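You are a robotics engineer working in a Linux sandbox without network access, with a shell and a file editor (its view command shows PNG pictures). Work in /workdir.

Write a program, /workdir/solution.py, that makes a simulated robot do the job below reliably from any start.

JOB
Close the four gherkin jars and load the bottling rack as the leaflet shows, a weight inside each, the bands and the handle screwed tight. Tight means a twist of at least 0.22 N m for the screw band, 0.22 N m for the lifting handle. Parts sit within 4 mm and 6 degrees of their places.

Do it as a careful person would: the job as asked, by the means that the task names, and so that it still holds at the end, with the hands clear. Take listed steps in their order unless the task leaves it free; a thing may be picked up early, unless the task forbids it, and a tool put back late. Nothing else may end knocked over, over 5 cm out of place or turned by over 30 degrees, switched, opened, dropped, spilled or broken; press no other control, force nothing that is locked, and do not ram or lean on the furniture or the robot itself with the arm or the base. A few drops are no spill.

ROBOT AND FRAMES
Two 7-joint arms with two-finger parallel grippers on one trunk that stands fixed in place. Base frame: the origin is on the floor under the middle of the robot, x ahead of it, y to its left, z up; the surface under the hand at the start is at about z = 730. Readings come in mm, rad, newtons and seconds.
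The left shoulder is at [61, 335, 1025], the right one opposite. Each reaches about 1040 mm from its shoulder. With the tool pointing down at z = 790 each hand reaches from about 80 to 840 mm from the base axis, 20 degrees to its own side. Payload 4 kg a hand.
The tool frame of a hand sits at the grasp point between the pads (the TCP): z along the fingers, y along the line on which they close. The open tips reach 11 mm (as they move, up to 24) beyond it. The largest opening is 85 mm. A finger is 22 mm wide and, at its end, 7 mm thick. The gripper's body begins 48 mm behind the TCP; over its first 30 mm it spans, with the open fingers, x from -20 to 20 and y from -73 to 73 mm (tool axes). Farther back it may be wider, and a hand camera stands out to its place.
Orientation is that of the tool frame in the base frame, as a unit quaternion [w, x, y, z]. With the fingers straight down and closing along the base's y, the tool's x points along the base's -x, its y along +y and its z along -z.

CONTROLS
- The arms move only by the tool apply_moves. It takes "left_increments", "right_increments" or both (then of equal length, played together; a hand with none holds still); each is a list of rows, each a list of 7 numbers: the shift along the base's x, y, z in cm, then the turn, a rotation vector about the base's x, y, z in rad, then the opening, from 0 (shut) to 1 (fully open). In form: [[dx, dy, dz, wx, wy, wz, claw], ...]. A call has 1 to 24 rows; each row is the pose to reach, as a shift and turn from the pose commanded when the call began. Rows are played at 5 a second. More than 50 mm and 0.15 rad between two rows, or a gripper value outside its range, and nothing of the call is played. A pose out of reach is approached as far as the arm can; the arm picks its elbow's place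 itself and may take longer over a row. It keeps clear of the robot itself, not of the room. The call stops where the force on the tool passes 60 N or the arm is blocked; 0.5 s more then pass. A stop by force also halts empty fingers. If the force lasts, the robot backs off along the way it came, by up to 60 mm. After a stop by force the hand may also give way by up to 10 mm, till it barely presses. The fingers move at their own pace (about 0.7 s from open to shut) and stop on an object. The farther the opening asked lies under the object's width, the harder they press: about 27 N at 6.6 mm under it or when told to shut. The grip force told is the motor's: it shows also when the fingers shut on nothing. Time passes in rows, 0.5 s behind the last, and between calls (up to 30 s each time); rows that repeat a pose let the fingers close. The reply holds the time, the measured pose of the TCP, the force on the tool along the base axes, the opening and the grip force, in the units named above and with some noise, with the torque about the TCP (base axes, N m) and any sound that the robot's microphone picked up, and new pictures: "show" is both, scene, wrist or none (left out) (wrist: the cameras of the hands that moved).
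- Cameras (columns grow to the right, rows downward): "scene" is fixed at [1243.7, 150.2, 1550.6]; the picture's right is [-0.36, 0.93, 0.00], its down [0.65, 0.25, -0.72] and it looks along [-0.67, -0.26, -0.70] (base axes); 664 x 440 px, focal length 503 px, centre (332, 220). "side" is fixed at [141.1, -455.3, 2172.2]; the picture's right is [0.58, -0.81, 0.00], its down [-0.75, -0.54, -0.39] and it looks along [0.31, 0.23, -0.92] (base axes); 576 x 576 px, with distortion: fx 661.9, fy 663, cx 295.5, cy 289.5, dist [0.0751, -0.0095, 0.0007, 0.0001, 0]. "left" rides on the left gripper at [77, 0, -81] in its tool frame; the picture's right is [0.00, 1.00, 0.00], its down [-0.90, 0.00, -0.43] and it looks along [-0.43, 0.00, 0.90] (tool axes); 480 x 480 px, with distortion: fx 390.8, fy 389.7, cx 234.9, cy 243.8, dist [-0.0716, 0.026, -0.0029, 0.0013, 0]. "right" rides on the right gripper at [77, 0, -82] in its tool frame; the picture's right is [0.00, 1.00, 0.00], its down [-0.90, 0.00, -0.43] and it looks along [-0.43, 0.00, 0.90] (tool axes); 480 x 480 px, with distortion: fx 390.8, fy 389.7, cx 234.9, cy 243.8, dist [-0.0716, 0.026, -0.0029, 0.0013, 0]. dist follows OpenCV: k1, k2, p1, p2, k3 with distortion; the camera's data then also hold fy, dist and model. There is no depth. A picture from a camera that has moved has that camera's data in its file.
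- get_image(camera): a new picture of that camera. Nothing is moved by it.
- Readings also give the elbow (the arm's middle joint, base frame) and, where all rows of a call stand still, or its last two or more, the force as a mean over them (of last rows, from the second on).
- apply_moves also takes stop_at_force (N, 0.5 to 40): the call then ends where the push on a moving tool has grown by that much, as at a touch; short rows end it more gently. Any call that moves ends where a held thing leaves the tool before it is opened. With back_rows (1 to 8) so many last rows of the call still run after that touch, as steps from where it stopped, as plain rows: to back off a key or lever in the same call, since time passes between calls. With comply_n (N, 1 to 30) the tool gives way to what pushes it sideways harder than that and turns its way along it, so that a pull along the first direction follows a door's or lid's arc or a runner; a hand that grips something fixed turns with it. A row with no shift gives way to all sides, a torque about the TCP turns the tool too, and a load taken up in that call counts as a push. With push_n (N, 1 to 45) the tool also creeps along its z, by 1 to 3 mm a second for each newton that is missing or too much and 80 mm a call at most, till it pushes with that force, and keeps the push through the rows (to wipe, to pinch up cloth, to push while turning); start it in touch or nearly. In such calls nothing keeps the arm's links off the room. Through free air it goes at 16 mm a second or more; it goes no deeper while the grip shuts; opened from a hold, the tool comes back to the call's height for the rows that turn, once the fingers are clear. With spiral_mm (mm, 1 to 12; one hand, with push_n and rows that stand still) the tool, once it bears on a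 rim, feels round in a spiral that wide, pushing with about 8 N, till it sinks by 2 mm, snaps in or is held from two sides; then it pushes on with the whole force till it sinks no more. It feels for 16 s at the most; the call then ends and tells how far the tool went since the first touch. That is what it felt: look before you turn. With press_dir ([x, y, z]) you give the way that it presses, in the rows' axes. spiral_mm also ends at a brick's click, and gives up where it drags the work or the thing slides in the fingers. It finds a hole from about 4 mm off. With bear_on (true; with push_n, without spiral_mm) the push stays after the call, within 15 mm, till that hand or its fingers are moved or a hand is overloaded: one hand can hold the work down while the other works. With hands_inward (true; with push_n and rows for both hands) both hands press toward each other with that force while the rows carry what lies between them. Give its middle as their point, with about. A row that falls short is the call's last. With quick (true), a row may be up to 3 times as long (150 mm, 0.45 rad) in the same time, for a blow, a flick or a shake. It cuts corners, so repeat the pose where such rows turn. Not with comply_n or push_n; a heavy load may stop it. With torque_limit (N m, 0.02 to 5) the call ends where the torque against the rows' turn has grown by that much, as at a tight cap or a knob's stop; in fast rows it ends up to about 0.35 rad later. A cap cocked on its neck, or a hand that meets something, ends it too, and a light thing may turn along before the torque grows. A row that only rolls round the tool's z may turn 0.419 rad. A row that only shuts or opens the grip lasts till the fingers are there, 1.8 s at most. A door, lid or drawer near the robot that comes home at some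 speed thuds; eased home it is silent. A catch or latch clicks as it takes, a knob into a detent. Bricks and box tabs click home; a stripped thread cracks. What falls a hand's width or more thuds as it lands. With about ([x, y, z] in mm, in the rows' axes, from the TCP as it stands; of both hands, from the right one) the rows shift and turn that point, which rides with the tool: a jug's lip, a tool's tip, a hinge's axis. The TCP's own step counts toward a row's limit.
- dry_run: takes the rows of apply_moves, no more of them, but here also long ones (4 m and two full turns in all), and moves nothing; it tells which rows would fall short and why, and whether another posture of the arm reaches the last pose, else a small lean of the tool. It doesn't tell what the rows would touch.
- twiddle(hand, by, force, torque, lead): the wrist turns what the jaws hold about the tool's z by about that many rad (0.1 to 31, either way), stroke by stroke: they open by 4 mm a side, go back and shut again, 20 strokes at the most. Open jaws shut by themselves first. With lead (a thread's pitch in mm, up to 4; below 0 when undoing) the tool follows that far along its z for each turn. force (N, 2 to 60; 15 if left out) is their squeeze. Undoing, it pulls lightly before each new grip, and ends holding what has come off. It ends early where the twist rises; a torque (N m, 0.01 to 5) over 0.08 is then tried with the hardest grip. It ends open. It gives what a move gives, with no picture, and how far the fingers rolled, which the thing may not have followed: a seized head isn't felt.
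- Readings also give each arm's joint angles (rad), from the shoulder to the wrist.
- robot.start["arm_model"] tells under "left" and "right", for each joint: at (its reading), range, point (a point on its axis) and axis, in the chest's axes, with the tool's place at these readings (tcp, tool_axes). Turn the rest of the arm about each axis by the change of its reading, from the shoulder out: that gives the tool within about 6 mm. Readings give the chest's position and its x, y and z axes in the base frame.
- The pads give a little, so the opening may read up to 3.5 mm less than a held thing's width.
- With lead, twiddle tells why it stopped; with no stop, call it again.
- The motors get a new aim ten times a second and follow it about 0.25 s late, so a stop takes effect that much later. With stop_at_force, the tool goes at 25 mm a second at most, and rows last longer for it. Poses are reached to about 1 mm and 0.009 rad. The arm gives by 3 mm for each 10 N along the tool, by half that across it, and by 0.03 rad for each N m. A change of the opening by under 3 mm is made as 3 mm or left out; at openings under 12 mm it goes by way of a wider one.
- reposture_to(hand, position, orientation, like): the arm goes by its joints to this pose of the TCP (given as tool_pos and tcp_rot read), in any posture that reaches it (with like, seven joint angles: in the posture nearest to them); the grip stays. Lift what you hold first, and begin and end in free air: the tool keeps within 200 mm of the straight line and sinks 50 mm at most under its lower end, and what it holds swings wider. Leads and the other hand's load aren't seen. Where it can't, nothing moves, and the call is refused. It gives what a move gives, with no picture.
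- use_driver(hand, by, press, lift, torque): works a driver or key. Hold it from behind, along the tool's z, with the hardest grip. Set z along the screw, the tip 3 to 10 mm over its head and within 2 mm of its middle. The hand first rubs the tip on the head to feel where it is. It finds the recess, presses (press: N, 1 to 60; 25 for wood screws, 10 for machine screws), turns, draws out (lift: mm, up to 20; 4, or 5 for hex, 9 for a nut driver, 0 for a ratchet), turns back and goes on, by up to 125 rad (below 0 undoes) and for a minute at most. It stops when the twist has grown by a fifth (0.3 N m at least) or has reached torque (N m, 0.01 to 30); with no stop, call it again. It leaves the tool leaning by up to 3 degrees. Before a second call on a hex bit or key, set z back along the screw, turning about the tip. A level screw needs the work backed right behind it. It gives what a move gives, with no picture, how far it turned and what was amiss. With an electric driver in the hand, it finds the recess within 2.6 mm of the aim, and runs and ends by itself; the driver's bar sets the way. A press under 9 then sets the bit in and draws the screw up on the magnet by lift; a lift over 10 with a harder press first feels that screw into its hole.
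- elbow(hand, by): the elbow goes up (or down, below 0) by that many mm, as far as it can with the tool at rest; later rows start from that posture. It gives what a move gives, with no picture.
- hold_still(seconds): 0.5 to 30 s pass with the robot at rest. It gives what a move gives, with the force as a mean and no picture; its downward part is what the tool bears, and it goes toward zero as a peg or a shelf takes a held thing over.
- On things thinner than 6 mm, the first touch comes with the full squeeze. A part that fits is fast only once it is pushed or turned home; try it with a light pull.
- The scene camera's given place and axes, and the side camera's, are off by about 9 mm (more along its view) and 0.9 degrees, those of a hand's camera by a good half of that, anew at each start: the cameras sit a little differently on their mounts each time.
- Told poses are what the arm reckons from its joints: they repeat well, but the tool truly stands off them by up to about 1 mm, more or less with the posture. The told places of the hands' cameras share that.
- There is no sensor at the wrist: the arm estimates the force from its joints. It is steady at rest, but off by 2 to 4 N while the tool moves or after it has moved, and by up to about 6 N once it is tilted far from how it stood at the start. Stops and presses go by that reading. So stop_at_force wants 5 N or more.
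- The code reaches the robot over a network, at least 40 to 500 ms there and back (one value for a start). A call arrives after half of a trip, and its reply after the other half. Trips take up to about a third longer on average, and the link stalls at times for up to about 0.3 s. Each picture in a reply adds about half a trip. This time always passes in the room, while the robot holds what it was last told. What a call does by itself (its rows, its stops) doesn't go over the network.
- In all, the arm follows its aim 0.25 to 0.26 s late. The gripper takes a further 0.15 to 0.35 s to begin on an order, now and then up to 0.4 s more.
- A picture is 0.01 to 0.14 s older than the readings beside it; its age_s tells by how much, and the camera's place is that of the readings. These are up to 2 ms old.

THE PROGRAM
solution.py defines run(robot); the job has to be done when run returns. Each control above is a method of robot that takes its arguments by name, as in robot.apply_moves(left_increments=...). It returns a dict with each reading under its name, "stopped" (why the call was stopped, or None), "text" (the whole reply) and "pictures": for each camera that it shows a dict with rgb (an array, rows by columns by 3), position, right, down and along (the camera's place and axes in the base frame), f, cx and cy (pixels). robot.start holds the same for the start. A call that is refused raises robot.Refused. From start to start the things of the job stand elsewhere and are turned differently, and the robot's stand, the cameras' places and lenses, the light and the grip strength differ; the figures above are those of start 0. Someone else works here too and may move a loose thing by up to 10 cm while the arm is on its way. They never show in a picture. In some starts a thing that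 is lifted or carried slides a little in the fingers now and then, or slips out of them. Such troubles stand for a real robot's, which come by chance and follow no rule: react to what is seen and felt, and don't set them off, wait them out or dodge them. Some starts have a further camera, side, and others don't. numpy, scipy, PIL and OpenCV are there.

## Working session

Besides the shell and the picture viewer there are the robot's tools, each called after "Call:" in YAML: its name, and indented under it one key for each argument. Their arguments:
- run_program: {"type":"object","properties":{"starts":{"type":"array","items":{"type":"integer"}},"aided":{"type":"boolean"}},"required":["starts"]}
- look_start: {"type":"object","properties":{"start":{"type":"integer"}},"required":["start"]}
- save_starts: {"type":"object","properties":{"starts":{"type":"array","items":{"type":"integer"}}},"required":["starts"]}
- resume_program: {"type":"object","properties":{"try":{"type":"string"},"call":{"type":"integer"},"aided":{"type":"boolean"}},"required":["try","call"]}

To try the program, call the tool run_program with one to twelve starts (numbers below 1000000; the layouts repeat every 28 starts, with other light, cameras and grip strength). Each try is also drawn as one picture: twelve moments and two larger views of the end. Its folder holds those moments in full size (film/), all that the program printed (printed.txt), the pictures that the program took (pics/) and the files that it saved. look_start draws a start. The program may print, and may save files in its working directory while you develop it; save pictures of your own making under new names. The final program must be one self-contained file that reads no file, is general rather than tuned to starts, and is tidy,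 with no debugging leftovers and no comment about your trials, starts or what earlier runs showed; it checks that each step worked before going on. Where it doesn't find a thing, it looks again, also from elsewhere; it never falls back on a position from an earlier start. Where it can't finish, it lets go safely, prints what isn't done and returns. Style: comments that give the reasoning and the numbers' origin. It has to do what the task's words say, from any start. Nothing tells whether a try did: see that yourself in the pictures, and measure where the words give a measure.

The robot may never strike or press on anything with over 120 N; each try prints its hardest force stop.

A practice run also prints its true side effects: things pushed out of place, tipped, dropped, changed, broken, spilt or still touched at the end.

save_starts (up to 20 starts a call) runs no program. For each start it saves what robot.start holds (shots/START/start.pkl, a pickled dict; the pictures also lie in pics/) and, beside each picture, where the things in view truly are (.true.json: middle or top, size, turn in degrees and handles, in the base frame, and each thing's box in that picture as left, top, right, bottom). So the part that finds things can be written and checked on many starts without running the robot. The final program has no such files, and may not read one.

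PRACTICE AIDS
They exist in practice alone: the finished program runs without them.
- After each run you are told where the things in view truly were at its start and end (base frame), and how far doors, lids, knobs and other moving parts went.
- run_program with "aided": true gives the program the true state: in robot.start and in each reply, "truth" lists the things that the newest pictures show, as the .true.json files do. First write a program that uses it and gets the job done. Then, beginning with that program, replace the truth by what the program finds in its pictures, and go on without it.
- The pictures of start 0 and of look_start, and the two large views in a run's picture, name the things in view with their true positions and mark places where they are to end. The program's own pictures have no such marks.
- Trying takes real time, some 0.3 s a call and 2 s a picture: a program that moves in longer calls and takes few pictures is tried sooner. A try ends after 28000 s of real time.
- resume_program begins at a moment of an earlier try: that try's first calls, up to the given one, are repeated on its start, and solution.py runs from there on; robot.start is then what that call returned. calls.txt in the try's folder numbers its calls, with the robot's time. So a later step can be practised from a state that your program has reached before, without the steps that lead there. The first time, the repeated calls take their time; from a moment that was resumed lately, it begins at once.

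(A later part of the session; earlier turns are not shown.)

```bash
cd /workdir && cat src/h_job.py
```

```text
# ---------------------------------------------------------------- the job

TOUCH = 8.0         # N; well over the 2 to 4 N by which the force reading strays
HOVER = 14.0        # a part waits this far over its rim for the last picture
SEEN = 0.36         # the least edge strength of a thing that is there; the bare table gives up to 0.25
UPEND = np.radians(50)      # the lean for taking the lying handle: 50 degrees one way, then 40 the other


class Job:
    def __init__(self, robot):
        self.robot = robot
        self.arms = [Arm(robot, side) for side in ("left", "right")]
        self.scene = Scene(self.arms)
        self.busy = self.arms[0]    # the arm that isn't parked
        self.stale = True           # whether the table needs a new look
        self.rounds = 0             # of looking

    # ------------------------------------------------------------ looking and moving

    def look_round(self, arm):
        """Pictures of the arm's half of the table; each round takes them from other places."""
        self.hand_over_to(arm)
        vary = np.array([-30 * (self.rounds % 2), 35 * ((self.rounds + 1) % 3 - 1), 0, 0.3 * ((self.rounds + 1) % 3 - 1), 0])
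        views, parked = [], mirrored(arm, *PARKED)
        self.park(arm)
        arm.raise_elbow()
        for pose in HIGH_VIEWS + LOW_VIEWS * (arm.cast is None):
            if arm.go(mirrored(arm, *(pose + vary)), rest=2, show=True):
                raise Hitch("the arm was stopped while looking")
            views.append(arm.view())
        arm.go(parked)
        cast = table_cast(views) if arm.cast is None else arm.cast
        for view in views:
            view.sort_colours(cast)
        if arm.cast is None:
            mount, miss = calibrate(views)
            note("mount", arm.side, mount.round(2), round(miss, 2))
            if miss > 1:
                raise Hitch("the camera's pictures don't agree")
            arm.mount, arm.cast = mount, cast
            for view in views:
                view.remount(mount)
                view.mask_fingers()
                view.sort_colours(cast)
        return views

    def survey(self):
        """Looks over the whole table, and a second time if something is missing."""
        views = []
        for _ in range(2):
            views += [view for arm in self.arms for view in self.look_round(arm)]
            self.rounds += 1
            if self.scene.take_stock(views):
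                break
        dump(self)
        self.stale = False

    def park(self, arm):
        """Takes the open hand out of the way; with no known route, it rises first."""
        arm.claw, parked = 85.0, mirrored(arm, *PARKED)
        if np.abs(arm.aim - parked).max() < 0.1:
            return
        path = None
        if self.scene.walls is not None:
            path = self.scene.route(arm, arm.aim, parked, hand_points(85), None, TABLE + 150)
        if path is None:
            high = raised(arm.aim, max(parked[2] - arm.aim[2], 0))
            path = [*line(arm.aim, high), *line(high, parked)]
        if arm.play(path):
            raise Hitch("the hand was stopped on its way aside")

    def hand_over_to(self, arm):
        """One arm works at a time, while the other waits at its side."""
        for other in self.arms:
            if other is not arm:
                self.park(other)
        self.busy = arm

    def travel(self, arm, end, show=False):
        """An empty hand stays over the height of a jar, wherever one may stand; a load stays low."""
        points, floor = hand_points(arm.claw or arm.width, arm.width), TABLE + 105
        if arm.load:
            points, floor = np.vstack([points, load_points(arm.load.kind, arm.held)]), TABLE + 15
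        path = self.scene.route(arm, arm.aim, end, points, arm.load, floor)
        if path is None:
            raise Hitch("there is no free way for the hand")
        stopped = arm.play(path, rest=2 * show, show=show)
        self.check_hold(arm)
        if stopped or np.linalg.norm(arm.tool.p - end[:3]) > 8:
            raise Hitch("the hand didn't arrive")

    @staticmethod
    def check_hold(arm):
        if arm.load and arm.width < arm.grip.width - 6:
            name, arm.load = arm.load.kind.name, None
            raise Hitch(f"the {name} slipped out of the fingers")

    # ------------------------------------------------------------ taking and setting down

    def take(self, grasp):
        """Looks at the thing from close by, lowers the hand with care, and checks what it grips."""
        arm, thing, grip = grasp.arm, grasp.thing, grasp.grip
        self.hand_over_to(arm)
        arm.raise_elbow()
        arm.claw = grip.opening
        self.travel(arm, grasp.look, show=True)
        arm.adopt_reading()
        before = thing.pose
        neighbours = shape_of(other for other in self.scene.others(thing) if apart(other.pose.p, before.p) < 160)
        strength = settle(thing, [arm.view()], 9, np.degrees(8 / thing.kind.radius), neighbours)
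        note("look", thing.kind.name, arm.side, round(strength, 2), thing.pose.p[:2].round(1), (thing.pose.p - before.p)[:2].round(1), round(np.degrees(wrap(thing.pose.yaw - before.yaw)), 1), "lean", round(np.degrees(grasp.lean)), "merit", round(grasp.merit, 1))
        if strength < SEEN:
            raise Hitch(f"the {thing.kind.name} is no longer where it was")
        if grip.flats:
            grasp.yaw += wrap(thing.pose.yaw - before.yaw)
        if arm.play([*line(arm.aim, grasp.look), *line(grasp.look, grasp.aim, 15)], stop_at_force=TOUCH):
            raise Hitch(f"the fingers met something on the way to the {thing.kind.name}")
        arm.set_claw(0)
        if abs(arm.width - grip.width) > 3.5:
            raise Hitch(f"the fingers didn't get hold of the {thing.kind.name}")
        arm.load, arm.grip, arm.held = thing, grip, arm.tool.inverse() @ thing.pose

    def release(self, arm, opening, rise):
        """Opens, rises straight up and returns a picture of what was let go."""
        arm.load = None
        arm.set_claw(opening)
        arm.adopt_reading()
        arm.go(raised(arm.aim, rise), step=20, rest=2, show=True)
        return arm.view()

    def set_down(self, arm, aim):
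        """Lowers the load, which is just over its spot, until it stands, and checks that it stays."""
        thing = arm.load
        arm.go(raised(aim, -2), step=6, stop_at_force=TOUCH - 1)
        self.check_hold(arm)
        standing = tool_pose(aim) @ arm.held
        thing.pose = Pose.level(standing.p, standing.yaw)
        view = self.release(arm, arm.grip.opening, thing.top - arm.aim[2] + 60)
        strength = settle(thing, [view], 9, np.degrees(8 / thing.kind.radius))
        note("down", thing.kind.name, round(strength, 2), (thing.pose.p - standing.p)[:2].round(1), round(np.degrees(wrap(thing.pose.yaw - standing.yaw)), 1))
        if strength < SEEN:
            raise Hitch(f"the {thing.kind.name} didn't stay where it was set down")

    def shift(self, things, accept):
        """Moves one of the things to a free spot that `accept` agrees to, or else a neighbour that hems them in."""
        scene = self.scene
        plan = scene.plan_shift(things, accept)
        if plan is None:
            def distance(thing):
                return min(apart(thing.pose.p, other.pose.p) - thing.kind.radius for other in things)
            plan = scene.plan_shift([thing for thing in scene.loose if thing not in things and distance(thing) < 110],
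                                    lambda moved, thing: distance(moved) > 130 and scene.can_take(moved, thing))
        if plan is None:
            raise Hitch(f"no way is found to fetch the {things[0].kind.name}")
        grasp, aim = plan
        self.take(grasp)
        aim = aim_to_hold(grasp.arm.held, tool_pose(aim)(grasp.held.p), aim[3])
        self.travel(grasp.arm, raised(aim, 15))
        self.set_down(grasp.arm, aim)

    def bring_rack_nearer(self, goal):
        """Clears one thing out of the rack's lane or, once that is free, moves the rack by its post."""
        scene = self.scene
        in_way = [thing for thing in scene.loose if scene.in_lane(thing, goal, 12)]
        if in_way:
            return self.shift(in_way, lambda moved, thing: not scene.in_lane(moved, goal, 30) and scene.can_take(moved, thing))
        # The post creeps along the pads as it is pulled, so the grip is renewed every 80 mm.
        for legs in range(int(np.ceil(apart(goal, scene.rack.pose.p) / 80)), 0, -1):
            self.haul_rack(np.r_[(goal - scene.rack.pose.p[:2]) / legs, 0, 0, 0])

    def haul_rack(self, way):
        scene = self.scene
        grasps = ([grasp for grasp in scene.grasps(scene.rack, RACK.grip, lean)
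                   if grasp.arm.reaches(grasp.aim + way) and grasp.arm.reaches(grasp.look + way)] for lean in LEANS)
        grasps = next(filter(None, grasps), None)
        if not grasps:
            raise Hitch("the rack is out of reach")
        grasp = max(grasps, key=lambda grasp: grasp.merit + 3 * (grasp.arm is self.busy))
        self.take(grasp)
        arm, start, end = grasp.arm, grasp.arm.aim, grasp.arm.aim + way
        # The rack weighs 14 N. An outstretched arm lifts only about 10 N of that, and slides it with the rest.
        arm.load = None
        stopped = (arm.go(raised(start, 11), step=6, rest=2) or arm.go(raised(end, 11), step=8, rest=1)
                   or arm.go(end, step=3, rest=1))
        if stopped or arm.width < 10:
            raise Hitch("the rack doesn't follow the hand")
        scene.move_assembly(Pose([*way[:2], 0]))
        self.fit_assembly(self.release(arm, RACK.grip.opening, 110), 14, 10)

    def stand_handle_up(self, handle):
        """Takes the lying handle with the fingers leaning toward its boss, and leans them back by a quarter turn."""
        scene = self.scene

        def grasps(lying):
            return scene.grasps(lying, lying.kind.grip, UPEND, turns=[np.pi], instead_of=handle)

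        for grasp in sorted(grasps(handle), key=lambda grasp: -grasp.merit):
            aim = scene.free_spot(grasp.arm, grasp.aim, handle, HANDLE, grasp.held @ ON_SIDE, grasp.grip.opening,
                                  lambda moved: scene.can_take(moved, handle))
            if aim is not None:
                break
        else:
            return self.shift([handle], lambda moved, _: any(grasp.merit > 5 for grasp in grasps(moved)))
        arm = grasp.arm
        self.take(grasp)
        handle.kind, arm.held = HANDLE, arm.held @ ON_SIDE
        self.travel(arm, raised(aim, 15))
        self.set_down(arm, aim)

    # ------------------------------------------------------------ loading the rack

    def fit_assembly(self, view, shift, swing, blockers=()):
        scene = self.scene
        change, strength = fit(shape_of(scene.assembly), [view], Pose(scene.rack.pose.p),
                               (shift, shift, 0, 0, 0, swing), blockers)
        note("rack", round(strength, 2), (change(scene.rack.pose.p) - scene.rack.pose.p)[:2].round(2), round(np.degrees(change.yaw), 2))
        if strength < SEEN:
            raise Hitch("the rack isn't where it was")
        scene.move_assembly(change)

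    def fit_load(self, arm, view):
        """Measures where the thing sits in the fingers, and leaves it out of the picture."""
        kind = arm.load.kind
        shape = placed(kind.shape, arm.tool @ arm.held)
        pinch = arm.tool @ Pose(arm.held([0, 0, kind.grip.height]))
        change, strength = fit(shape, [view], pinch, (4, 3, 0, 0, 0, 8 * (kind is RING)))
        # One picture tells little of height and tilt, so they are taken only if they fit plainly better.
        slid, better = fit(placed(shape, change), [view], change @ pinch, (7, 0, 7, 0, 12, 0))
        note("load", kind.name, round(strength, 2), (pinch.inverse() @ change @ pinch).p.round(2), round(np.degrees(change.yaw), 1), "slid", round(better, 2), (pinch.inverse() @ change.inverse() @ slid @ change @ pinch).p.round(1), round(np.degrees(slid.lean), 1))
        if better > strength + 0.06:
            change, strength = slid @ change, better
        if strength < SEEN:
            raise Hitch(f"the {kind.name} has shifted in the fingers")
        arm.held = arm.tool.inverse() @ change @ arm.tool @ arm.held
        return placed(shape, change)

    def target(self, seat, place, height):
        jar = self.scene.loaded.get((JAR, place))
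        return np.r_[(jar.pose.p if jar else self.scene.rack.pose([*place, 0]))[:2], TABLE + height]

    def square_turn(self, arm, yaw):
        """The turn near this one at which the load is parallel to the rack's sides."""
        if not arm.load.kind.period:
            return yaw
        load = tool_pose(aim_to_hold(arm.held, np.zeros(3), yaw)) @ arm.held
        return yaw + wrap(self.scene.rack.pose.yaw - load.yaw, QUARTER)

    def choose_turn(self, arm, seat, place):
        """The turn with room for the hand, and with the camera over the rack, where it sees most."""
        scene, foot = self.scene, self.target(seat, place, seat.lowest)
        hand, inward = hand_points(seat.release), bearing(scene.rack.pose.p - foot)
        obstacles = scene.obstacles(arm, arm.load)
        obstacles = obstacles[np.linalg.norm(obstacles[:, :2] - foot[:2], axis=1) > 5]
        middle = arm.mid_roll(foot)

        def merit(yaw):
            aim = aim_to_hold(arm.held, foot, yaw)
            # A band's strokes lie about the line to the post, and all of them have to be within the wrist's range.
            strokes = yaw + wrap(inward - yaw, np.pi) if seat.kind is BAND else middle
            return (clearance(aim, hand, obstacles, ample=6) * 3 - 100 * (not arm.reaches(aim) or abs(strokes - middle) > 1.65)
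                    - 4 * np.cos(yaw - inward) * any(place) - abs(yaw - middle) - abs(yaw - arm.aim[3]))

        return max((self.square_turn(arm, middle + by) for by in np.linspace(-1.95, 1.95, 27)), key=merit)

    def insert(self, arm, seat, place):
        """Holds the part over its place, measures both in one picture, and lowers it in."""
        yaw = self.choose_turn(arm, seat, place)

        def aim(height):
            return aim_to_hold(arm.held, self.target(seat, place, height), yaw)

        self.travel(arm, aim(seat.entry + HOVER), show=True)
        for attempt in range(3):
            arm.adopt_reading()
            view = arm.view()
            self.fit_assembly(view, 5, 3, self.fit_load(arm, view))
            yaw = self.square_turn(arm, yaw)
            # A part that is to touch down is sent 4 mm farther than it can go.
            bottom = aim(seat.lowest - 4 * (seat.kind is not WEIGHT))
            above = aim(seat.entry + 8)
            arm.play([*line(arm.aim, above), above, *line(above, bottom, 4)], stop_at_force=TOUCH)
            self.check_hold(arm)
            proud = (arm.tool @ arm.held).p[2] - TABLE - seat.lowest
            note("insert", seat.kind.name, place, "try", attempt, "proud", round(proud, 1))
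            if proud < 2.5:
                return
            arm.go(aim(seat.entry + HOVER), step=10, rest=2, show=True)
        raise Hitch(f"the {seat.kind.name} doesn't go in")

    def screw(self, arm, seat, place):
        """Turns the part clockwise, stroke by stroke, until it takes well over the twist that is asked for."""
        middle, sweep = arm.mid_roll(arm.aim), QUARTER
        if any(place):
            # At a band, the fingers have to keep 27 degrees off the post.
            middle, sweep = arm.aim[3] + wrap(bearing(self.scene.rack.pose.p - arm.tool.p) - arm.aim[3], np.pi), 1.1
        axis = arm.aim[:2].copy()
        needed = 2 * np.pi * (seat.lowest - seat.final) / seat.lead
        turned, idle = 0.0, []

        def turn_by(angle, swing, **limits):
            end = np.r_[axis, arm.aim[2] + seat.lead * angle / (2 * np.pi), arm.aim[3] + angle, arm.aim[4]]
            return arm.go(end, swing=swing, **limits)

        def regrip(yaw):
            arm.set_claw(seat.release)
            arm.go(np.r_[axis, arm.aim[2], yaw, 0])
            arm.set_claw(0)
            if abs(arm.width - seat.kind.grip.width) > 3.5:
                raise Hitch(f"the {seat.kind.name} has come off its thread")

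        while turned < needed + 2 * np.pi:
            if arm.aim[3] < middle - sweep + 0.02:
                regrip(arm.aim[3] + 2 * sweep)
            start = arm.aim[3]
            # The joints' own friction reads as up to 0.3 N m, so the limit has to lie above that.
            stopped = turn_by(middle - sweep - start, 0.132, torque_limit=0.45)
            turned += start - arm.aim[3]
            note("stroke", round(turned, 2), "of", round(needed, 2), stopped, arm.twist, arm.width, round(arm.tool.p[2], 1))
            if not stopped:
                idle.append(arm.twist)
                continue
            # At rest the reading is good to 0.15 N m; small steps build the twist up without stripping the thread.
            twists = [0.0]
            while len(twists) < 10:
                turn_by(-0.025, 0.1)
                twists.append(arm.twist - np.median(idle or [0]))
                if twists[-1] > 0.6 or min(twists[-2:]) > 0.42:
                    note("tight", np.round(twists, 2), round(np.degrees(wrap(arm.tool.yaw - self.scene.rack.pose.yaw, QUARTER))))
                    if turned < needed * 0.6:
                        raise Hitch(f"the {seat.kind.name} jams on its thread")
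                    if any(place):
                        # The jar has turned along to the end of its 8 degrees of play; this squares it again.
                        arm.go(arm.aim + [0, 0, 0, np.radians(9.5), 0], swing=0.05)
                    return
            note("not tight", np.round(twists, 2))
        raise Hitch(f"the {seat.kind.name} doesn't get tight")

    def load(self, grasp, seat):
        """Puts the grasp's thing into the open place farthest from it, so that later ones have a free way."""
        scene, arm, thing = self.scene, grasp.arm, grasp.thing
        place = max(scene.places_for(arm, seat), key=lambda place: apart(self.target(seat, place, 0), thing.pose.p))
        self.take(grasp)
        self.insert(arm, seat, place)
        thing.pose = Pose.level(self.target(seat, place, 0), scene.rack.pose.yaw, TABLE + seat.final)
        if seat.lead:
            arm.load = None
            self.screw(arm, seat, place)
            thing.pose = Pose.level(thing.pose.p, arm.tool.yaw, TABLE + seat.final)
        scene.loose.remove(thing)
        scene.loaded[seat.kind, place] = thing
        scene.doubted = seat.kind, place
        view = self.release(arm, seat.release, thing.top - arm.aim[2] + 65)
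        self.fit_assembly(view, 3, 2)
        # A jar has 1.5 mm of play each way, and may shift as it is filled.
        stack = [other for (_, at), other in scene.loaded.items() if at == place]
        rest = shape_of(other for other in scene.assembly if other not in stack)
        change, _ = fit(shape_of(stack), [view], Pose(thing.pose.p), (2.5, 2.5, 0, 0, 0, 0), rest)
        for other in stack * any(place):
            other.pose = change @ other.pose
        _, strength = fit(thing.shape, [view], Pose(thing.pose.p), (1.5, 1.5, 0, 0, 0, 4 * bool(thing.kind.period)),
                          rest)
        note("placed", thing.kind.name, round(strength, 2), change.p[:2].round(2), "in rack", scene.rack.pose.inverse()(thing.pose.p)[:2].round(1))
        if strength < SEEN * 0.8:
            raise Hitch(f"the {thing.kind.name} isn't seen in its place")
        scene.doubted = None

    # ------------------------------------------------------------ the whole

    def advance(self):
        """Makes one move toward filling the first open seat."""
        scene = self.scene
        if self.stale:
            self.survey()
        if not scene.open_seats():
            return
        seat = scene.open_seats()[0]
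        # Beyond 635 mm from a shoulder, that hand can't come straight down onto the far pockets.
        if scene.span_to(scene.rack.pose.p) > 635:
            goal = scene.place_for_rack()
            if scene.span_to(goal) < scene.span_to(scene.rack.pose.p) - 15:
                return self.bring_rack_nearer(goal)
        things = [thing for thing in scene.loose if thing.kind.name == seat.kind.name]
        if not things:
            raise Hitch(f"no {seat.kind.name} is found")
        if things[0].kind is LYING_HANDLE:
            return self.stand_handle_up(things[0])
        arms = [arm for arm in self.arms if scene.places_for(arm, seat)]
        if not arms:
            raise Hitch("neither hand reaches the rack")
        grasps = [grasp for thing in things for grasp in scene.grasps(thing, thing.kind.grip, 0) if grasp.arm in arms]
        if not grasps:
            return self.shift(things, lambda moved, thing: scene.can_take(moved, thing, arms))
        self.load(max(grasps, key=lambda grasp: grasp.merit + 3 * (grasp.arm is self.busy)), seat)

    def put_back(self):
        """Sets what is still held down on the nearest free spot."""
        arm = self.busy
        if arm.load:
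            aim = self.scene.free_spot(arm, arm.aim, arm.load, arm.load.kind, arm.held, arm.grip.opening, lambda _: True)
            if aim is None:
                raise Hitch(f"there is no room for the {arm.load.kind.name}")
            self.travel(arm, raised(aim, 15))
            self.set_down(arm, aim)

    def withdraw(self):
        """Opens the hand and lifts it clear. What it still holds is first lowered until it rests on something."""
        arm = self.busy
        if arm.load:
            arm.go(raised(arm.aim, TABLE - (arm.tool @ arm.held).p[2]), step=6, stop_at_force=TOUCH)
        arm.load = None
        arm.set_claw(min(max(arm.claw, arm.width + 8), 85))
        arm.adopt_reading()
        arm.go(raised(arm.aim, max(TABLE + 220 - arm.aim[2], 0)), step=20)

    def attempt(self, step, *arguments):
        """Runs a step, and tells whether it went through."""
        try:
            step(*arguments)
        except (Hitch, self.robot.Refused) as hitch:
            print("Setback:", hitch)
            note("HITCH", hitch)
            return False
        return True

    def work(self):
        """Goes on until the rack is full, or until five tries in a row have come to nothing."""
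        scene = self.scene
        # The job has 18 parts; fetching some and clearing the way takes up to as many moves again.
        for _ in range(80):
            if scene.setbacks == 5 or not (self.stale or scene.open_seats()):
                break
            if self.attempt(self.advance):
                scene.setbacks = 0
            else:
                self.attempt(self.put_back)
                self.attempt(self.withdraw)
                self.stale = True
                scene.setbacks += 1
        self.attempt(self.park, self.busy)


def run(robot):
    job = Job(robot)
    job.work()
    left = [f"{len(job.scene.open_places(seat))} x {seat.kind.name}" for seat in job.scene.open_seats()]
    print("Not done: " + ", ".join(left) if left else "The rack is loaded, with the bands and the handle tight.")
```

```bash
cd /workdir && cat src/g_scene.py
```

```text
# ---------------------------------------------------------------- what is known of the table

# Where the left camera looks from (the right one mirrors it): x, y, z, roll and lean. The high
# pictures cover the table; the low ones, rolled against each other, pin the camera's mount down.
HIGH_VIEWS = [(530, 300, 1050, 0.0, 0.0), (470, 110, 1060, -1.6, 0.3), (730, 110, 1070, 0.3, 0.6),
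              (720, 400, 1070, 0.3, 0.6), (610, 430, 1090, 1.3, 0.6), (480, 400, 1070, 1.7, 0.445)]
LOW_VIEWS = [(510, 310, 905, 1.5, 0.0), (520, 290, 905, 0.0, 0.2), (520, 260, 905, -1.5, 0.2)]
PARKED = (510, 450, 970, 0.0, 0.0)
LEANS = np.radians([0, 12, 24, 35, 45, 53, 60, 66])


def mirrored(arm, x, y, z, roll, lean):
    return np.array([x, arm.sign * y, z, arm.mid_roll((x, arm.sign * y)) + arm.sign * roll, lean])


class Scene:
    """The rack, the things in it and the loose things, and what the arms can do among them."""

    def __init__(self, arms):
        self.arms = arms
        self.rack, self.loose = None, []
        self.loaded = {}            # by kind and place in the rack
        self.doubted = None         # one of these that a picture failed to confirm
        self.room = self.walls = None
        self.dice, self.setbacks = np.random.default_rng(0), 0

    @property
    def assembly(self):
        return [self.rack, *self.loaded.values()]

    def move_assembly(self, change):
        for thing in self.assembly:
            thing.pose = change @ thing.pose

    def open_places(self, seat):
        return [place for place in seat.places if (seat.kind, place) not in self.loaded]

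    def open_seats(self):
        return [seat for seat in SEATS if self.open_places(seat)]

    def take_stock(self, views):
        """Finds the rack and the loose things anew. Returns whether none is missing."""
        survey = Survey(views)
        racks = survey.find([RACK], 1, [])
        if not racks:
            raise Hitch("the rack isn't seen")
        self.rack = self.rack or racks[0]
        # The rack looks the same after a quarter turn; its load goes with the least turn.
        yaw = self.rack.pose.yaw + wrap(racks[0].pose.yaw - self.rack.pose.yaw, QUARTER)
        self.move_assembly(Pose.level(racks[0].pose.p, yaw) @ self.rack.pose.inverse())
        self.loose, complete = [], True
        # Plain colours come first: the holes of bands and the shadows of jars are as dark as the handle.
        for seat in sorted(SEATS, key=lambda seat: [BAND, LID, WEIGHT, JAR, RING, HANDLE].index(seat.kind)):
            doubted = self.doubted is not None and self.doubted[0] is seat.kind
            count = len(self.open_places(seat))
            kinds = [LYING_HANDLE, HANDLE] if seat.kind is HANDLE else [seat.kind]
            found = survey.find(kinds, count + doubted, [self.rack, *self.loose]) if count + doubted else []
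            if len(found) > count:
                del self.loaded[self.doubted]
            self.loose += found
            complete &= len(found) >= count
        self.doubted = None
        self.room, self.walls = survey.ground([self.rack, *self.loose])
        return complete

    def others(self, thing):
        return [other for other in self.assembly + self.loose if other is not thing]

    def obstacles(self, arm, without=None):
        """All that the arm has to keep off, with the other hand at its parking place."""
        parked = [PARKED[0], -arm.sign * PARKED[1], 105, np.inf]
        return np.vstack([self.walls, parked, *(thing.bulk for thing in self.others(without))])

    def route(self, arm, start, end, points, load, floor):
        """Aims that lead up, across and down to the end; None if there is no way.

        What slips out close over the open table comes to no harm. So a load goes round
        things rather than over them, and keeps away from the table's edge.
        """
        obstacles = self.obstacles(arm, load)
        cells, room = CELLS[::8, ::8], self.room[::8, ::8]
        rise = np.zeros(room.shape)
        for x, y, radius, top in obstacles[obstacles[:, 2] > 0]:
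            gap, over = np.hypot(cells[..., 0] - x, cells[..., 1] - y) - radius, min(top, TABLE + 600) + 18 - floor
            # The fingers' links spread 65 mm to each side, 35 mm over the tips.
            rise = np.max([rise, over * (gap < (load.kind.radius if load else 0) + 24), (over - 35) * (gap < 80)], 0)
        span = np.linalg.norm(cells - arm.shoulder[:2], axis=2)
        strain = np.maximum(span - 660, 0) + np.maximum(360 - span, 0)
        costs = 1 + (rise / 30) ** 2 + (strain / 20) ** 2 + (np.maximum(90 - room, 0) / 20) ** 2
        # Close to a wall or at full stretch, the hand may have to do its turning early or late.
        for track in cheapest_track(cells, costs, start, end), np.array([start[:2], end[:2]]):
            for turning in (0, 1), (0, 0.4), (0.6, 1):
                path = lay_path(arm, start, end, track, turning, points, obstacles, floor)
                if path is not None:
                    return path
        return None

    def grasps(self, thing, grip, lean, turns=None, instead_of=None):
        """The ways in which either hand can take the thing at this lean without touching another."""
        points = hand_points(grip.opening, grip.width)
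        for arm in self.arms:
            obstacles = self.obstacles(arm, instead_of or thing)
            for turn_by in turns or grip.flats or np.radians(np.arange(0, 360, 12)):
                grasp = Grasp(arm, thing, grip, arm.nearest_roll(thing.pose.p, thing.pose.yaw + turn_by), lean)
                if not (arm.reaches(grasp.aim) and arm.reaches(grasp.look)):
                    continue
                room = clearance(grasp.aim, points, obstacles)
                if room > 4:
                    # Room counts most, then little turning and a short way. After a setback
                    # chance has a say too, so that the same try isn't simply made again.
                    grasp.merit = (room - 2 * abs(grasp.yaw - arm.mid_roll(thing.pose.p))
                                   - apart(thing.pose.p, arm.shoulder) / 100 + self.dice.uniform(0, 3 * self.setbacks))
                    yield grasp

    def can_take(self, moved, thing, arms=None):
        """Whether one of the arms could take the thing from straight above if it stood like `moved`."""
        return any(grasp.arm in (arms or self.arms) for grasp in self.grasps(moved, moved.kind.grip, 0, instead_of=thing))

    def places_for(self, arm, seat):
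        """The seat's open places over which this hand can stand upright, a finger's length above the rim."""
        points = {place: self.rack.pose([*place, seat.entry + 60]) for place in self.open_places(seat)}
        return [place for place, point in points.items() if arm.reaches(np.r_[point, arm.mid_roll(point), 0])]

    def free_spot(self, arm, start, thing, kind, held, opening, accept):
        """The aim that sets a held thing down close by, with room around it, where `accept` agrees."""
        cells, room = CELLS[::10, ::10].reshape(-1, 2), self.room[::10, ::10].ravel() + 5
        obstacles = self.obstacles(arm, thing)
        for x, y, radius, _ in obstacles[np.isfinite(obstacles[:, 3])]:
            room = np.minimum(room, np.hypot(cells[:, 0] - x, cells[:, 1] - y) - radius)
        room = room - kind.radius
        cost = np.linalg.norm(cells - start[:2], axis=1) + 8 * np.maximum(45 - room, 0)
        span = np.min([np.linalg.norm(cells - each.shoulder[:2], axis=1) for each in self.arms], 0)
        usable = np.flatnonzero((room > 20) & (span < 670))
        hand = hand_points(opening)
        for cell in cells[usable[np.argsort(cost[usable])]]:
            for turn_by in sorted(np.radians(np.arange(-180, 180, 30)), key=abs):
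                aim = aim_to_hold(held, np.r_[cell, TABLE], arm.nearest_roll(cell, start[3] + turn_by))
                if (arm.reaches(aim, slack=-10) and clearance(aim, hand, obstacles) > 10
                        and accept(Thing(kind, tool_pose(aim) @ held))
                        and self.route(arm, start, raised(aim, 15), np.vstack([hand, load_points(kind, held)]),
                                       thing, TABLE + 15) is not None):
                    return aim
        return None

    def plan_shift(self, things, accept):
        """A grasp on one of the things, leaning no more than need be, and the aim that sets it down."""
        for lean in LEANS:
            grasps = []
            for thing in things:
                grasps += [grasp for grip in thing.kind.grips for grasp in self.grasps(thing, grip, lean)]
            for grasp in sorted(grasps, key=lambda grasp: -grasp.merit)[:2]:
                thing = grasp.thing
                aim = self.free_spot(grasp.arm, grasp.aim, thing, thing.kind, grasp.held, grasp.grip.opening,
                                     lambda moved: accept(moved, thing))
                if aim is not None:
                    return grasp, aim
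        return None

    def in_lane(self, thing, goal, margin):
        """Whether the thing is within the margin of the ground that the rack sweeps on its way to the goal."""
        corners = self.rack.pose([[x, y, 0] for x in (-90, 90) for y in (-90, 90)])[:, :2]
        lane = cv2.convexHull(np.vstack([corners, corners + goal - self.rack.pose.p[:2]]).astype(np.float32))
        return -cv2.pointPolygonTest(lane, tuple(map(float, thing.pose.p[:2])), True) < thing.kind.radius + margin

    def span_to(self, xy):
        return max(apart(xy, arm.shoulder) for arm in self.arms)

    def place_for_rack(self):
        """A place where both hands can work on it from above, with the fewest things in the way."""
        half = 90 * np.abs(unit(self.rack.pose.yaw)).sum()
        cells = CELLS[::5, ::5][self.room[::5, ::5] > half + 12]
        cells = [cell for cell in cells if self.span_to(cell) < 612] or sorted(cells, key=self.span_to)[:1]
        return min(cells, key=lambda cell: apart(cell, self.rack.pose.p)
                   + 120 * sum(self.in_lane(thing, cell, 12) for thing in self.loose))
```

```bash
cd /workdir && cat src/e_arm.py src/f_plan.py src/z_dev.py
```

```text
# ---------------------------------------------------------------- arms

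DOWN = np.diag([-1.0, 1.0, -1.0])
UPPER_ARM, FOREARM, WRIST = 421.0, 314.0, 309.5     # from arm_model; WRIST ends at the grasp point
STRETCH = 720.0     # shoulder to wrist, a little short of the straight arm
STEEP = 1.3         # the upper arm's slope; near upright, the shoulder's joints spin against each other
BEND = 1.85         # of the wrist, which has 2.04 rad
ROLL = 2.1          # used to either side of the middle; the joint has 3.05 rad


class Hitch(Exception):
    """A step didn't go as planned. It can be tried again after a new look at the table."""


def tool_pose(aim):
    """The pose of an aim: x, y, z, the turn about the vertical, and the fingers' lean toward the camera."""
    (sin_turn, sin_lean), (cos_turn, cos_lean) = np.sin(aim[3:]), np.cos(aim[3:])
    return Pose(aim[:3], np.array([[cos_turn * cos_lean, -sin_turn, cos_turn * sin_lean],
                                   [sin_turn * cos_lean, cos_turn, sin_turn * sin_lean],
                                   [-sin_lean, 0, cos_lean]]) @ DOWN)


def raised(aim, by):
    return aim + np.array([0, 0, by, 0, 0])


def line(start, end, step=45.0, swing=0.14):
    """Aims from start (left out) to end, within the limits of a row."""
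    change = np.subtract(end, start)
    count = max(np.linalg.norm(change[:3]) / step, np.linalg.norm(change[3:]) / swing, 1)
    return np.linspace(start, end, int(np.ceil(count - 1e-6)) + 1)[1:]


def through(corners):
    """Aims from the first corner (left out) through all the others."""
    return np.vstack([line(a, b) for a, b in zip(corners, corners[1:])])


class Arm:
    def __init__(self, robot, side):
        self.robot, self.side = robot, side
        self.sign = 1 if side == "left" else -1
        self.shoulder = np.array([61.0, 335.0 * self.sign, 1025.0])
        self.mount, self.cast = np.zeros(6), None
        self.load = self.grip = self.held = None    # the thing in the fingers, and its pose in the tool's frame
        self.read(robot.start)
        self.claw = min(self.width, 85.0)
        # The last joint tells on which side of its range the tool's turn lies.
        self.aim = np.zeros(5)
        self.aim[3] = self.mid_roll(self.tool.p) - self.sign * robot.start[side + "_joint angles"][6]
        self.adopt_reading()

    def read(self, reply):
        w, x, y, z = reply[self.side + "_tcp_rot"]
        self.tool = Pose(reply[self.side + "_tool_pos"], Rotation.from_quat([x, y, z, w]).as_matrix())
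        self.width = float(reply[self.side + "_grip_width"])
        self.twist = float(reply[self.side + "_torque"][2])
        self.swivel = float(reply[self.side + "_joint angles"][2])
        self.picture = reply.get("pictures", {}).get(self.side)

    def adopt_reading(self):
        """Takes the measured pose as the commanded one, so that later rows count from where the tool is."""
        yaw = self.aim[3] + wrap(self.tool.yaw - self.aim[3])
        fingers = self.tool.R[:, 2]
        self.aim = np.r_[self.tool.p, yaw, np.arctan2(-fingers[:2] @ unit(yaw), -fingers[2])]
        self.command = self.tool

    def mid_roll(self, xy):
        """The turn at which the wrist is in the middle of its range: the camera on the far side."""
        return bearing(np.subtract(xy[:2], self.shoulder[:2])) + self.sign * np.pi

    def nearest_roll(self, xy, yaw, period=2 * np.pi):
        """Of the turns that equal yaw up to the period, the one nearest to the middle of the range."""
        return self.mid_roll(xy) + wrap(yaw - self.mid_roll(xy), period)

    def reaches(self, aim, slack=0.0):
        tool = tool_pose(aim)
        wrist = tool([0, 0, -WRIST]) - self.shoulder
        span = np.linalg.norm(wrist)
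        if not 320 - 3 * slack < span < STRETCH + slack or abs(aim[3] - self.mid_roll(aim)) > ROLL + slack / 20:
            return False
        # The slopes of upper arm and forearm with the elbow up, by the law of cosines.
        upper, fore = (np.arcsin(wrist[2] / span) + sign * np.arccos((own ** 2 + span ** 2 - other ** 2) / (2 * own * span))
                       for sign, own, other in ((1, UPPER_ARM, FOREARM), (-1, FOREARM, UPPER_ARM)))
        forearm = np.r_[np.cos(fore) * unit(bearing(wrist)), np.sin(fore)]
        return upper < STEEP + slack / 200 and forearm @ tool.R[:, 2] > np.cos(BEND)

    def raise_elbow(self):
        """The elbow drifts sideways over many moves; left so, it would run the shoulder into its stop."""
        if abs(self.swivel) > 0.5:
            self.read(self.robot.elbow(hand=self.side, by=200))
            note("elbow", self.side, self.swivel, (self.tool.p - self.aim[:3]).round(1))

    def play(self, path, rest=0, show=False, **limits):
        """Goes through the aims and rests some rows at the last. Returns whether it was stopped."""
        path = list(path) + [path[-1]] * rest
        while path:
            poses = [tool_pose(aim) for aim in path[:24]]
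            rows = [[*((pose.p - self.command.p) / 10).tolist(),
                     *Rotation.from_matrix(pose.R @ self.command.R.T).as_rotvec().tolist(),
                     float(self.claw / 85)] for pose in poses]
            reply = self.robot.apply_moves(**{self.side + "_increments": rows}, **limits,
                                           show="wrist" if show and len(path) <= 24 else "none")
            self.read(reply)
            trace(self, reply, path[:24], limits)
            if reply["stopped"]:
                self.resume(reply, path[:24])
                return True
            self.aim, self.command = np.array(path[len(poses) - 1], float), poses[-1]
            path = path[24:]
        return False

    def resume(self, reply, path):
        """After a stop, the command lies on the path as far along as the tool got, or is the measured pose."""
        dense = np.vstack([np.linspace(a, b, 30) for a, b in zip([self.aim] + path, path)])
        off = np.linalg.norm(dense[:, :3] - self.tool.p, axis=1) + 30 * np.abs(wrap(dense[:, 3] - self.tool.yaw))
        self.aim = dense[np.argmin(off)]
        self.command = tool_pose(self.aim)
        if "row's line" not in reply["text"]:
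            self.adopt_reading()

    def go(self, aim, step=45.0, swing=0.14, **options):
        return self.play(line(self.aim, aim, step, swing), **options)

    def set_claw(self, opening):
        self.claw = opening
        self.play([self.aim], rest=1)

    def view(self):
        """The picture that came with the last reply, or else a new one."""
        picture = self.picture or self.robot.get_image(camera=self.side)["pictures"][self.side]
        view = View(picture, self.tool, self.width, self.mount)
        keep(self, picture)
        return view


# ---------------------------------------------------------------- keeping clear
# Obstacles are upright cylinders on the table, in rows of x, y, radius and top.

def box_points(spans, gap=14.0):
    return np.array(list(itertools.product(*(np.linspace(a, b, int((b - a) // gap) + 2) for a, b in spans))))


def cylinder_points(x, y, radius, heights):
    angles = np.linspace(0, 2 * np.pi, int(radius / 2) + 6, endpoint=False)
    return np.array([[x + radius * np.cos(a), y + radius * np.sin(a), z] for a in angles for z in heights])


# The palm, the camera, the box opposite it, the module behind both, the gripper's body and the wrist.
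HAND = np.vstack([box_points(spans) for spans in (((-20, 20), (-44, 44), (-47, -46)),
                                                  ((65, 101), (-14, 14), (-113, -80)),
                                                  ((-54, -28), (-22, 22), (-120, -80)),
                                                  ((40, 84), (-45, 45), (-160, -138)))]
                 + [cylinder_points(0, 0, 38, range(-150, -50, 23)), cylinder_points(0, 0, 50, range(-350, -150, 38))])


def hand_points(opening, width=None):
    """Points on the hand, in the tool's frame, with the fingers open and also shut to a width."""
    finger = np.vstack([box_points(box) for gap in {opening, width or opening} for box in finger_boxes(gap)])
    return np.vstack([HAND, finger, finger * (1, -1, 1)])


def load_points(kind, held):
    return held(np.vstack([cylinder_points(x, y, radius, (0, top / 2, top)) for x, y, radius, top in kind.bulk]
                          + [np.zeros((1, 3))]))


def gaps(points, obstacles, within):
    """For each point and each obstacle near them: the level gap, and the point's height over its top."""
    spread = obstacles[:, 2:3] + within
    near = obstacles[((points[:, :2].min(0) - spread < obstacles[:, :2])
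                      & (obstacles[:, :2] < points[:, :2].max(0) + spread)).all(1)]
    return (np.hypot(points[:, :1] - near[:, 0], points[:, 1:2] - near[:, 1]) - near[:, 2],
            points[:, 2:] - near[:, 3])


def clearance(aim, points, obstacles, ample=14.0):
    """How far the points stay from the obstacles at this aim, and so on the way straight down to it."""
    return np.maximum(*gaps(tool_pose(aim)(points), obstacles, ample)).min(initial=ample)


def passing_height(aim, points, obstacles, floor, margin=18.0):
    """The tool's least height at which the points stay over the floor and the margin off the obstacles."""
    points = tool_pose(aim)(points)
    level, over = gaps(points, obstacles, margin)
    return aim[2] + max(floor - points[:, 2].min(), margin - over[level < margin].min(initial=np.inf))


def cheapest_track(cells, costs, start, end):
    """The way over a grid of cells with the least sum of cost times length, rounded off at its corners."""
    numbers = np.arange(costs.size).reshape(costs.shape)
    pairs = ((numbers[1:], numbers[:-1]), (numbers[:, 1:], numbers[:, :-1]),
             (numbers[1:, 1:], numbers[:-1, :-1]), (numbers[1:, :-1], numbers[:-1, 1:]))
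    here, there = (np.concatenate([side.ravel() for side in sides]) for sides in zip(*pairs))
    cells, costs = cells.reshape(-1, 2), costs.ravel()
    weights = (costs[here] + costs[there]) * np.linalg.norm(cells[here] - cells[there], axis=1)
    first, last = (np.argmin(np.linalg.norm(cells - aim[:2], axis=1)) for aim in (start, end))
    _, onward = dijkstra(sparse.csr_matrix((weights, (here, there)), shape=(len(costs),) * 2),
                         directed=False, indices=last, return_predecessors=True)
    track = [first]
    while track[-1] != last:
        track.append(onward[track[-1]])
    return np.vstack([start[:2], ndimage.gaussian_filter1d(cells[track], 1.2, axis=0, mode="nearest")[1:-1], end[:2]])


def lay_path(arm, start, end, track, turning, points, obstacles, floor):
    """Aims along the track that pass over the obstacles no higher than need be; None if that can't be done.

    The hand does its turning between the two shares of the way that `turning` gives.
    """
    along = np.r_[0, np.cumsum(np.linalg.norm(np.diff(track, axis=0), axis=1) + 1e-6)]
    shares = np.linspace(0, 1, int(along[-1] // 30) + 2)
    corners = start + np.interp(shares, turning, (0, 1))[:, None] * (end - start)
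    corners[:, :2] = np.transpose([np.interp(shares * along[-1], along, values) for values in track.T])
    path = through([np.r_[corner[:2], TABLE, corner[3:]] for corner in [start, *corners]])
    walls = np.isinf(obstacles[:, 3])
    least = min(4, *(clearance(aim, points, obstacles[walls]) for aim in (start, end)))
    if any(clearance(aim, points, obstacles[walls]) < least - 0.1 for aim in path):
        return None
    # The arm lags and cuts corners, so each height holds for a row before and after as well.
    heights = ndimage.maximum_filter1d([passing_height(aim, points, obstacles[~walls], floor) for aim in path], 3)
    heights[[0, -1]] = np.maximum(heights[[0, -1]], (start[2], end[2]))
    order = np.arange(len(path))
    path[:, 2] = (heights - 32 * np.abs(order - order[:, None])).max(1)
    return through([start, *path, end]) if all(arm.reaches(aim, slack=14) for aim in path[2:]) else None


# ---------------------------------------------------------------- taking and setting down

@dataclass(eq=False)
class Grasp:
    arm: Arm
    thing: Thing
    grip: Grip
    yaw: float
    lean: float
    merit: float = 0.0

    @property
    def aim(self):
        """Puts the pads' lowest corner the grip's depth under the pinched line, and that line amid the pads."""
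        sin, cos = np.sin(self.lean), np.cos(self.lean)
        inset = min(11, self.grip.depth / (2 * sin + 1e-9))
        pinch = [inset - 11, 0, tip_reach(self.grip.width) - (self.grip.depth - inset * sin) / cos]
        aim = np.array([0, 0, 0, self.yaw, self.lean])
        aim[:3] = self.thing.pose([self.grip.ahead, 0, self.grip.height]) - tool_pose(aim)(pinch)
        return aim

    @property
    def look(self):
        """Straight above the aim, with the fingertips 45 mm over the thing: there it fills the picture's middle."""
        return raised(self.aim, self.thing.kind.height - self.grip.tips + 45)

    @property
    def held(self):
        return tool_pose(self.aim).inverse() @ self.thing.pose


def aim_to_hold(held, foot, yaw):
    """The aim, with this turn, that holds a thing upright with its foot at that point."""
    up = held.R[:, 2]
    aim = np.array([0, 0, 0, yaw, np.arctan2(up[0], -up[2])])
    aim[:3] = foot - tool_pose(aim)(held.p)
    return aim


import pickle as _pickle, time as _time
_S = {"n": 0, "t": 0.0, "t0": _time.time(), "k": 0}
def note(*a):
    with open("notes.txt", "a") as f:
        print(_S["n"], f"{_S['t']:.0f}", *a, file=f)
def trace(arm, reply, path, limits):
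    _S["n"] += 1; _S["t"] = reply["time_s"]
    s = arm.side
    with open("trace.txt", "a") as f:
        print(_S["n"], f"{_S['t']:.1f}", s, len(path), "aim", np.round(path[-1], 2).tolist(), "err", (arm.tool.p - path[-1][:3]).round(1).tolist(),
              "rot", round(float(np.degrees(Rotation.from_matrix(arm.tool.R @ tool_pose(path[-1]).R.T).magnitude())), 1), "w", arm.width, "F", reply[s + "_wrist_force"], "T", arm.twist,
              "q", reply[s + "_joint angles"], "elbow", reply[s + "_elbow"], limits or "", "STOP " + str(reply["stopped"])[:110] if reply["stopped"] else "",
              [l[:120] for l in reply["text"].split("\n") if "sound" in l or "heard" in l or "short" in l], file=f)
def keep(arm, picture):
    with open("views.pkl", "ab") as f:
        _pickle.dump(dict(n=_S["n"], side=arm.side, pic={k: v for k, v in picture.items() if k != "rgb"}, jpg=cv2.imencode(".png", np.asarray(picture["rgb"]))[1].tobytes() if False else None, p=arm.tool.p, R=arm.tool.R, width=arm.width, mount=arm.mount, cast=arm.cast,
                          held=None if arm.load is None else (arm.load.kind.name, arm.held.p, arm.held.R), state=_state()), f)
_JOB = []
def _state():
    if not _JOB or _JOB[0].scene.rack is None: return None
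    sc = _JOB[0].scene
    names = {id(v): k for k, v in globals().items() if isinstance(v, Kind)}
    f = lambda t: (names[id(t.kind)], t.pose.p, t.pose.R)
    return dict(assembly=[f(t) for t in sc.assembly], loose=[f(t) for t in sc.loose])
def dump(job):
    _JOB[:] = [job]
    _S["k"] += 1
    _pickle.dump(dict(_state(), room=job.scene.room.astype(np.float16), walls=job.scene.walls), open(f"scene{_S['k']}.pkl", "wb"))
    note("scene", [(t.kind.name, *t.pose.p[:2].round().astype(int).tolist()) for t in [job.scene.rack] + job.scene.loose], "cpu", round(_time.process_time()))
```

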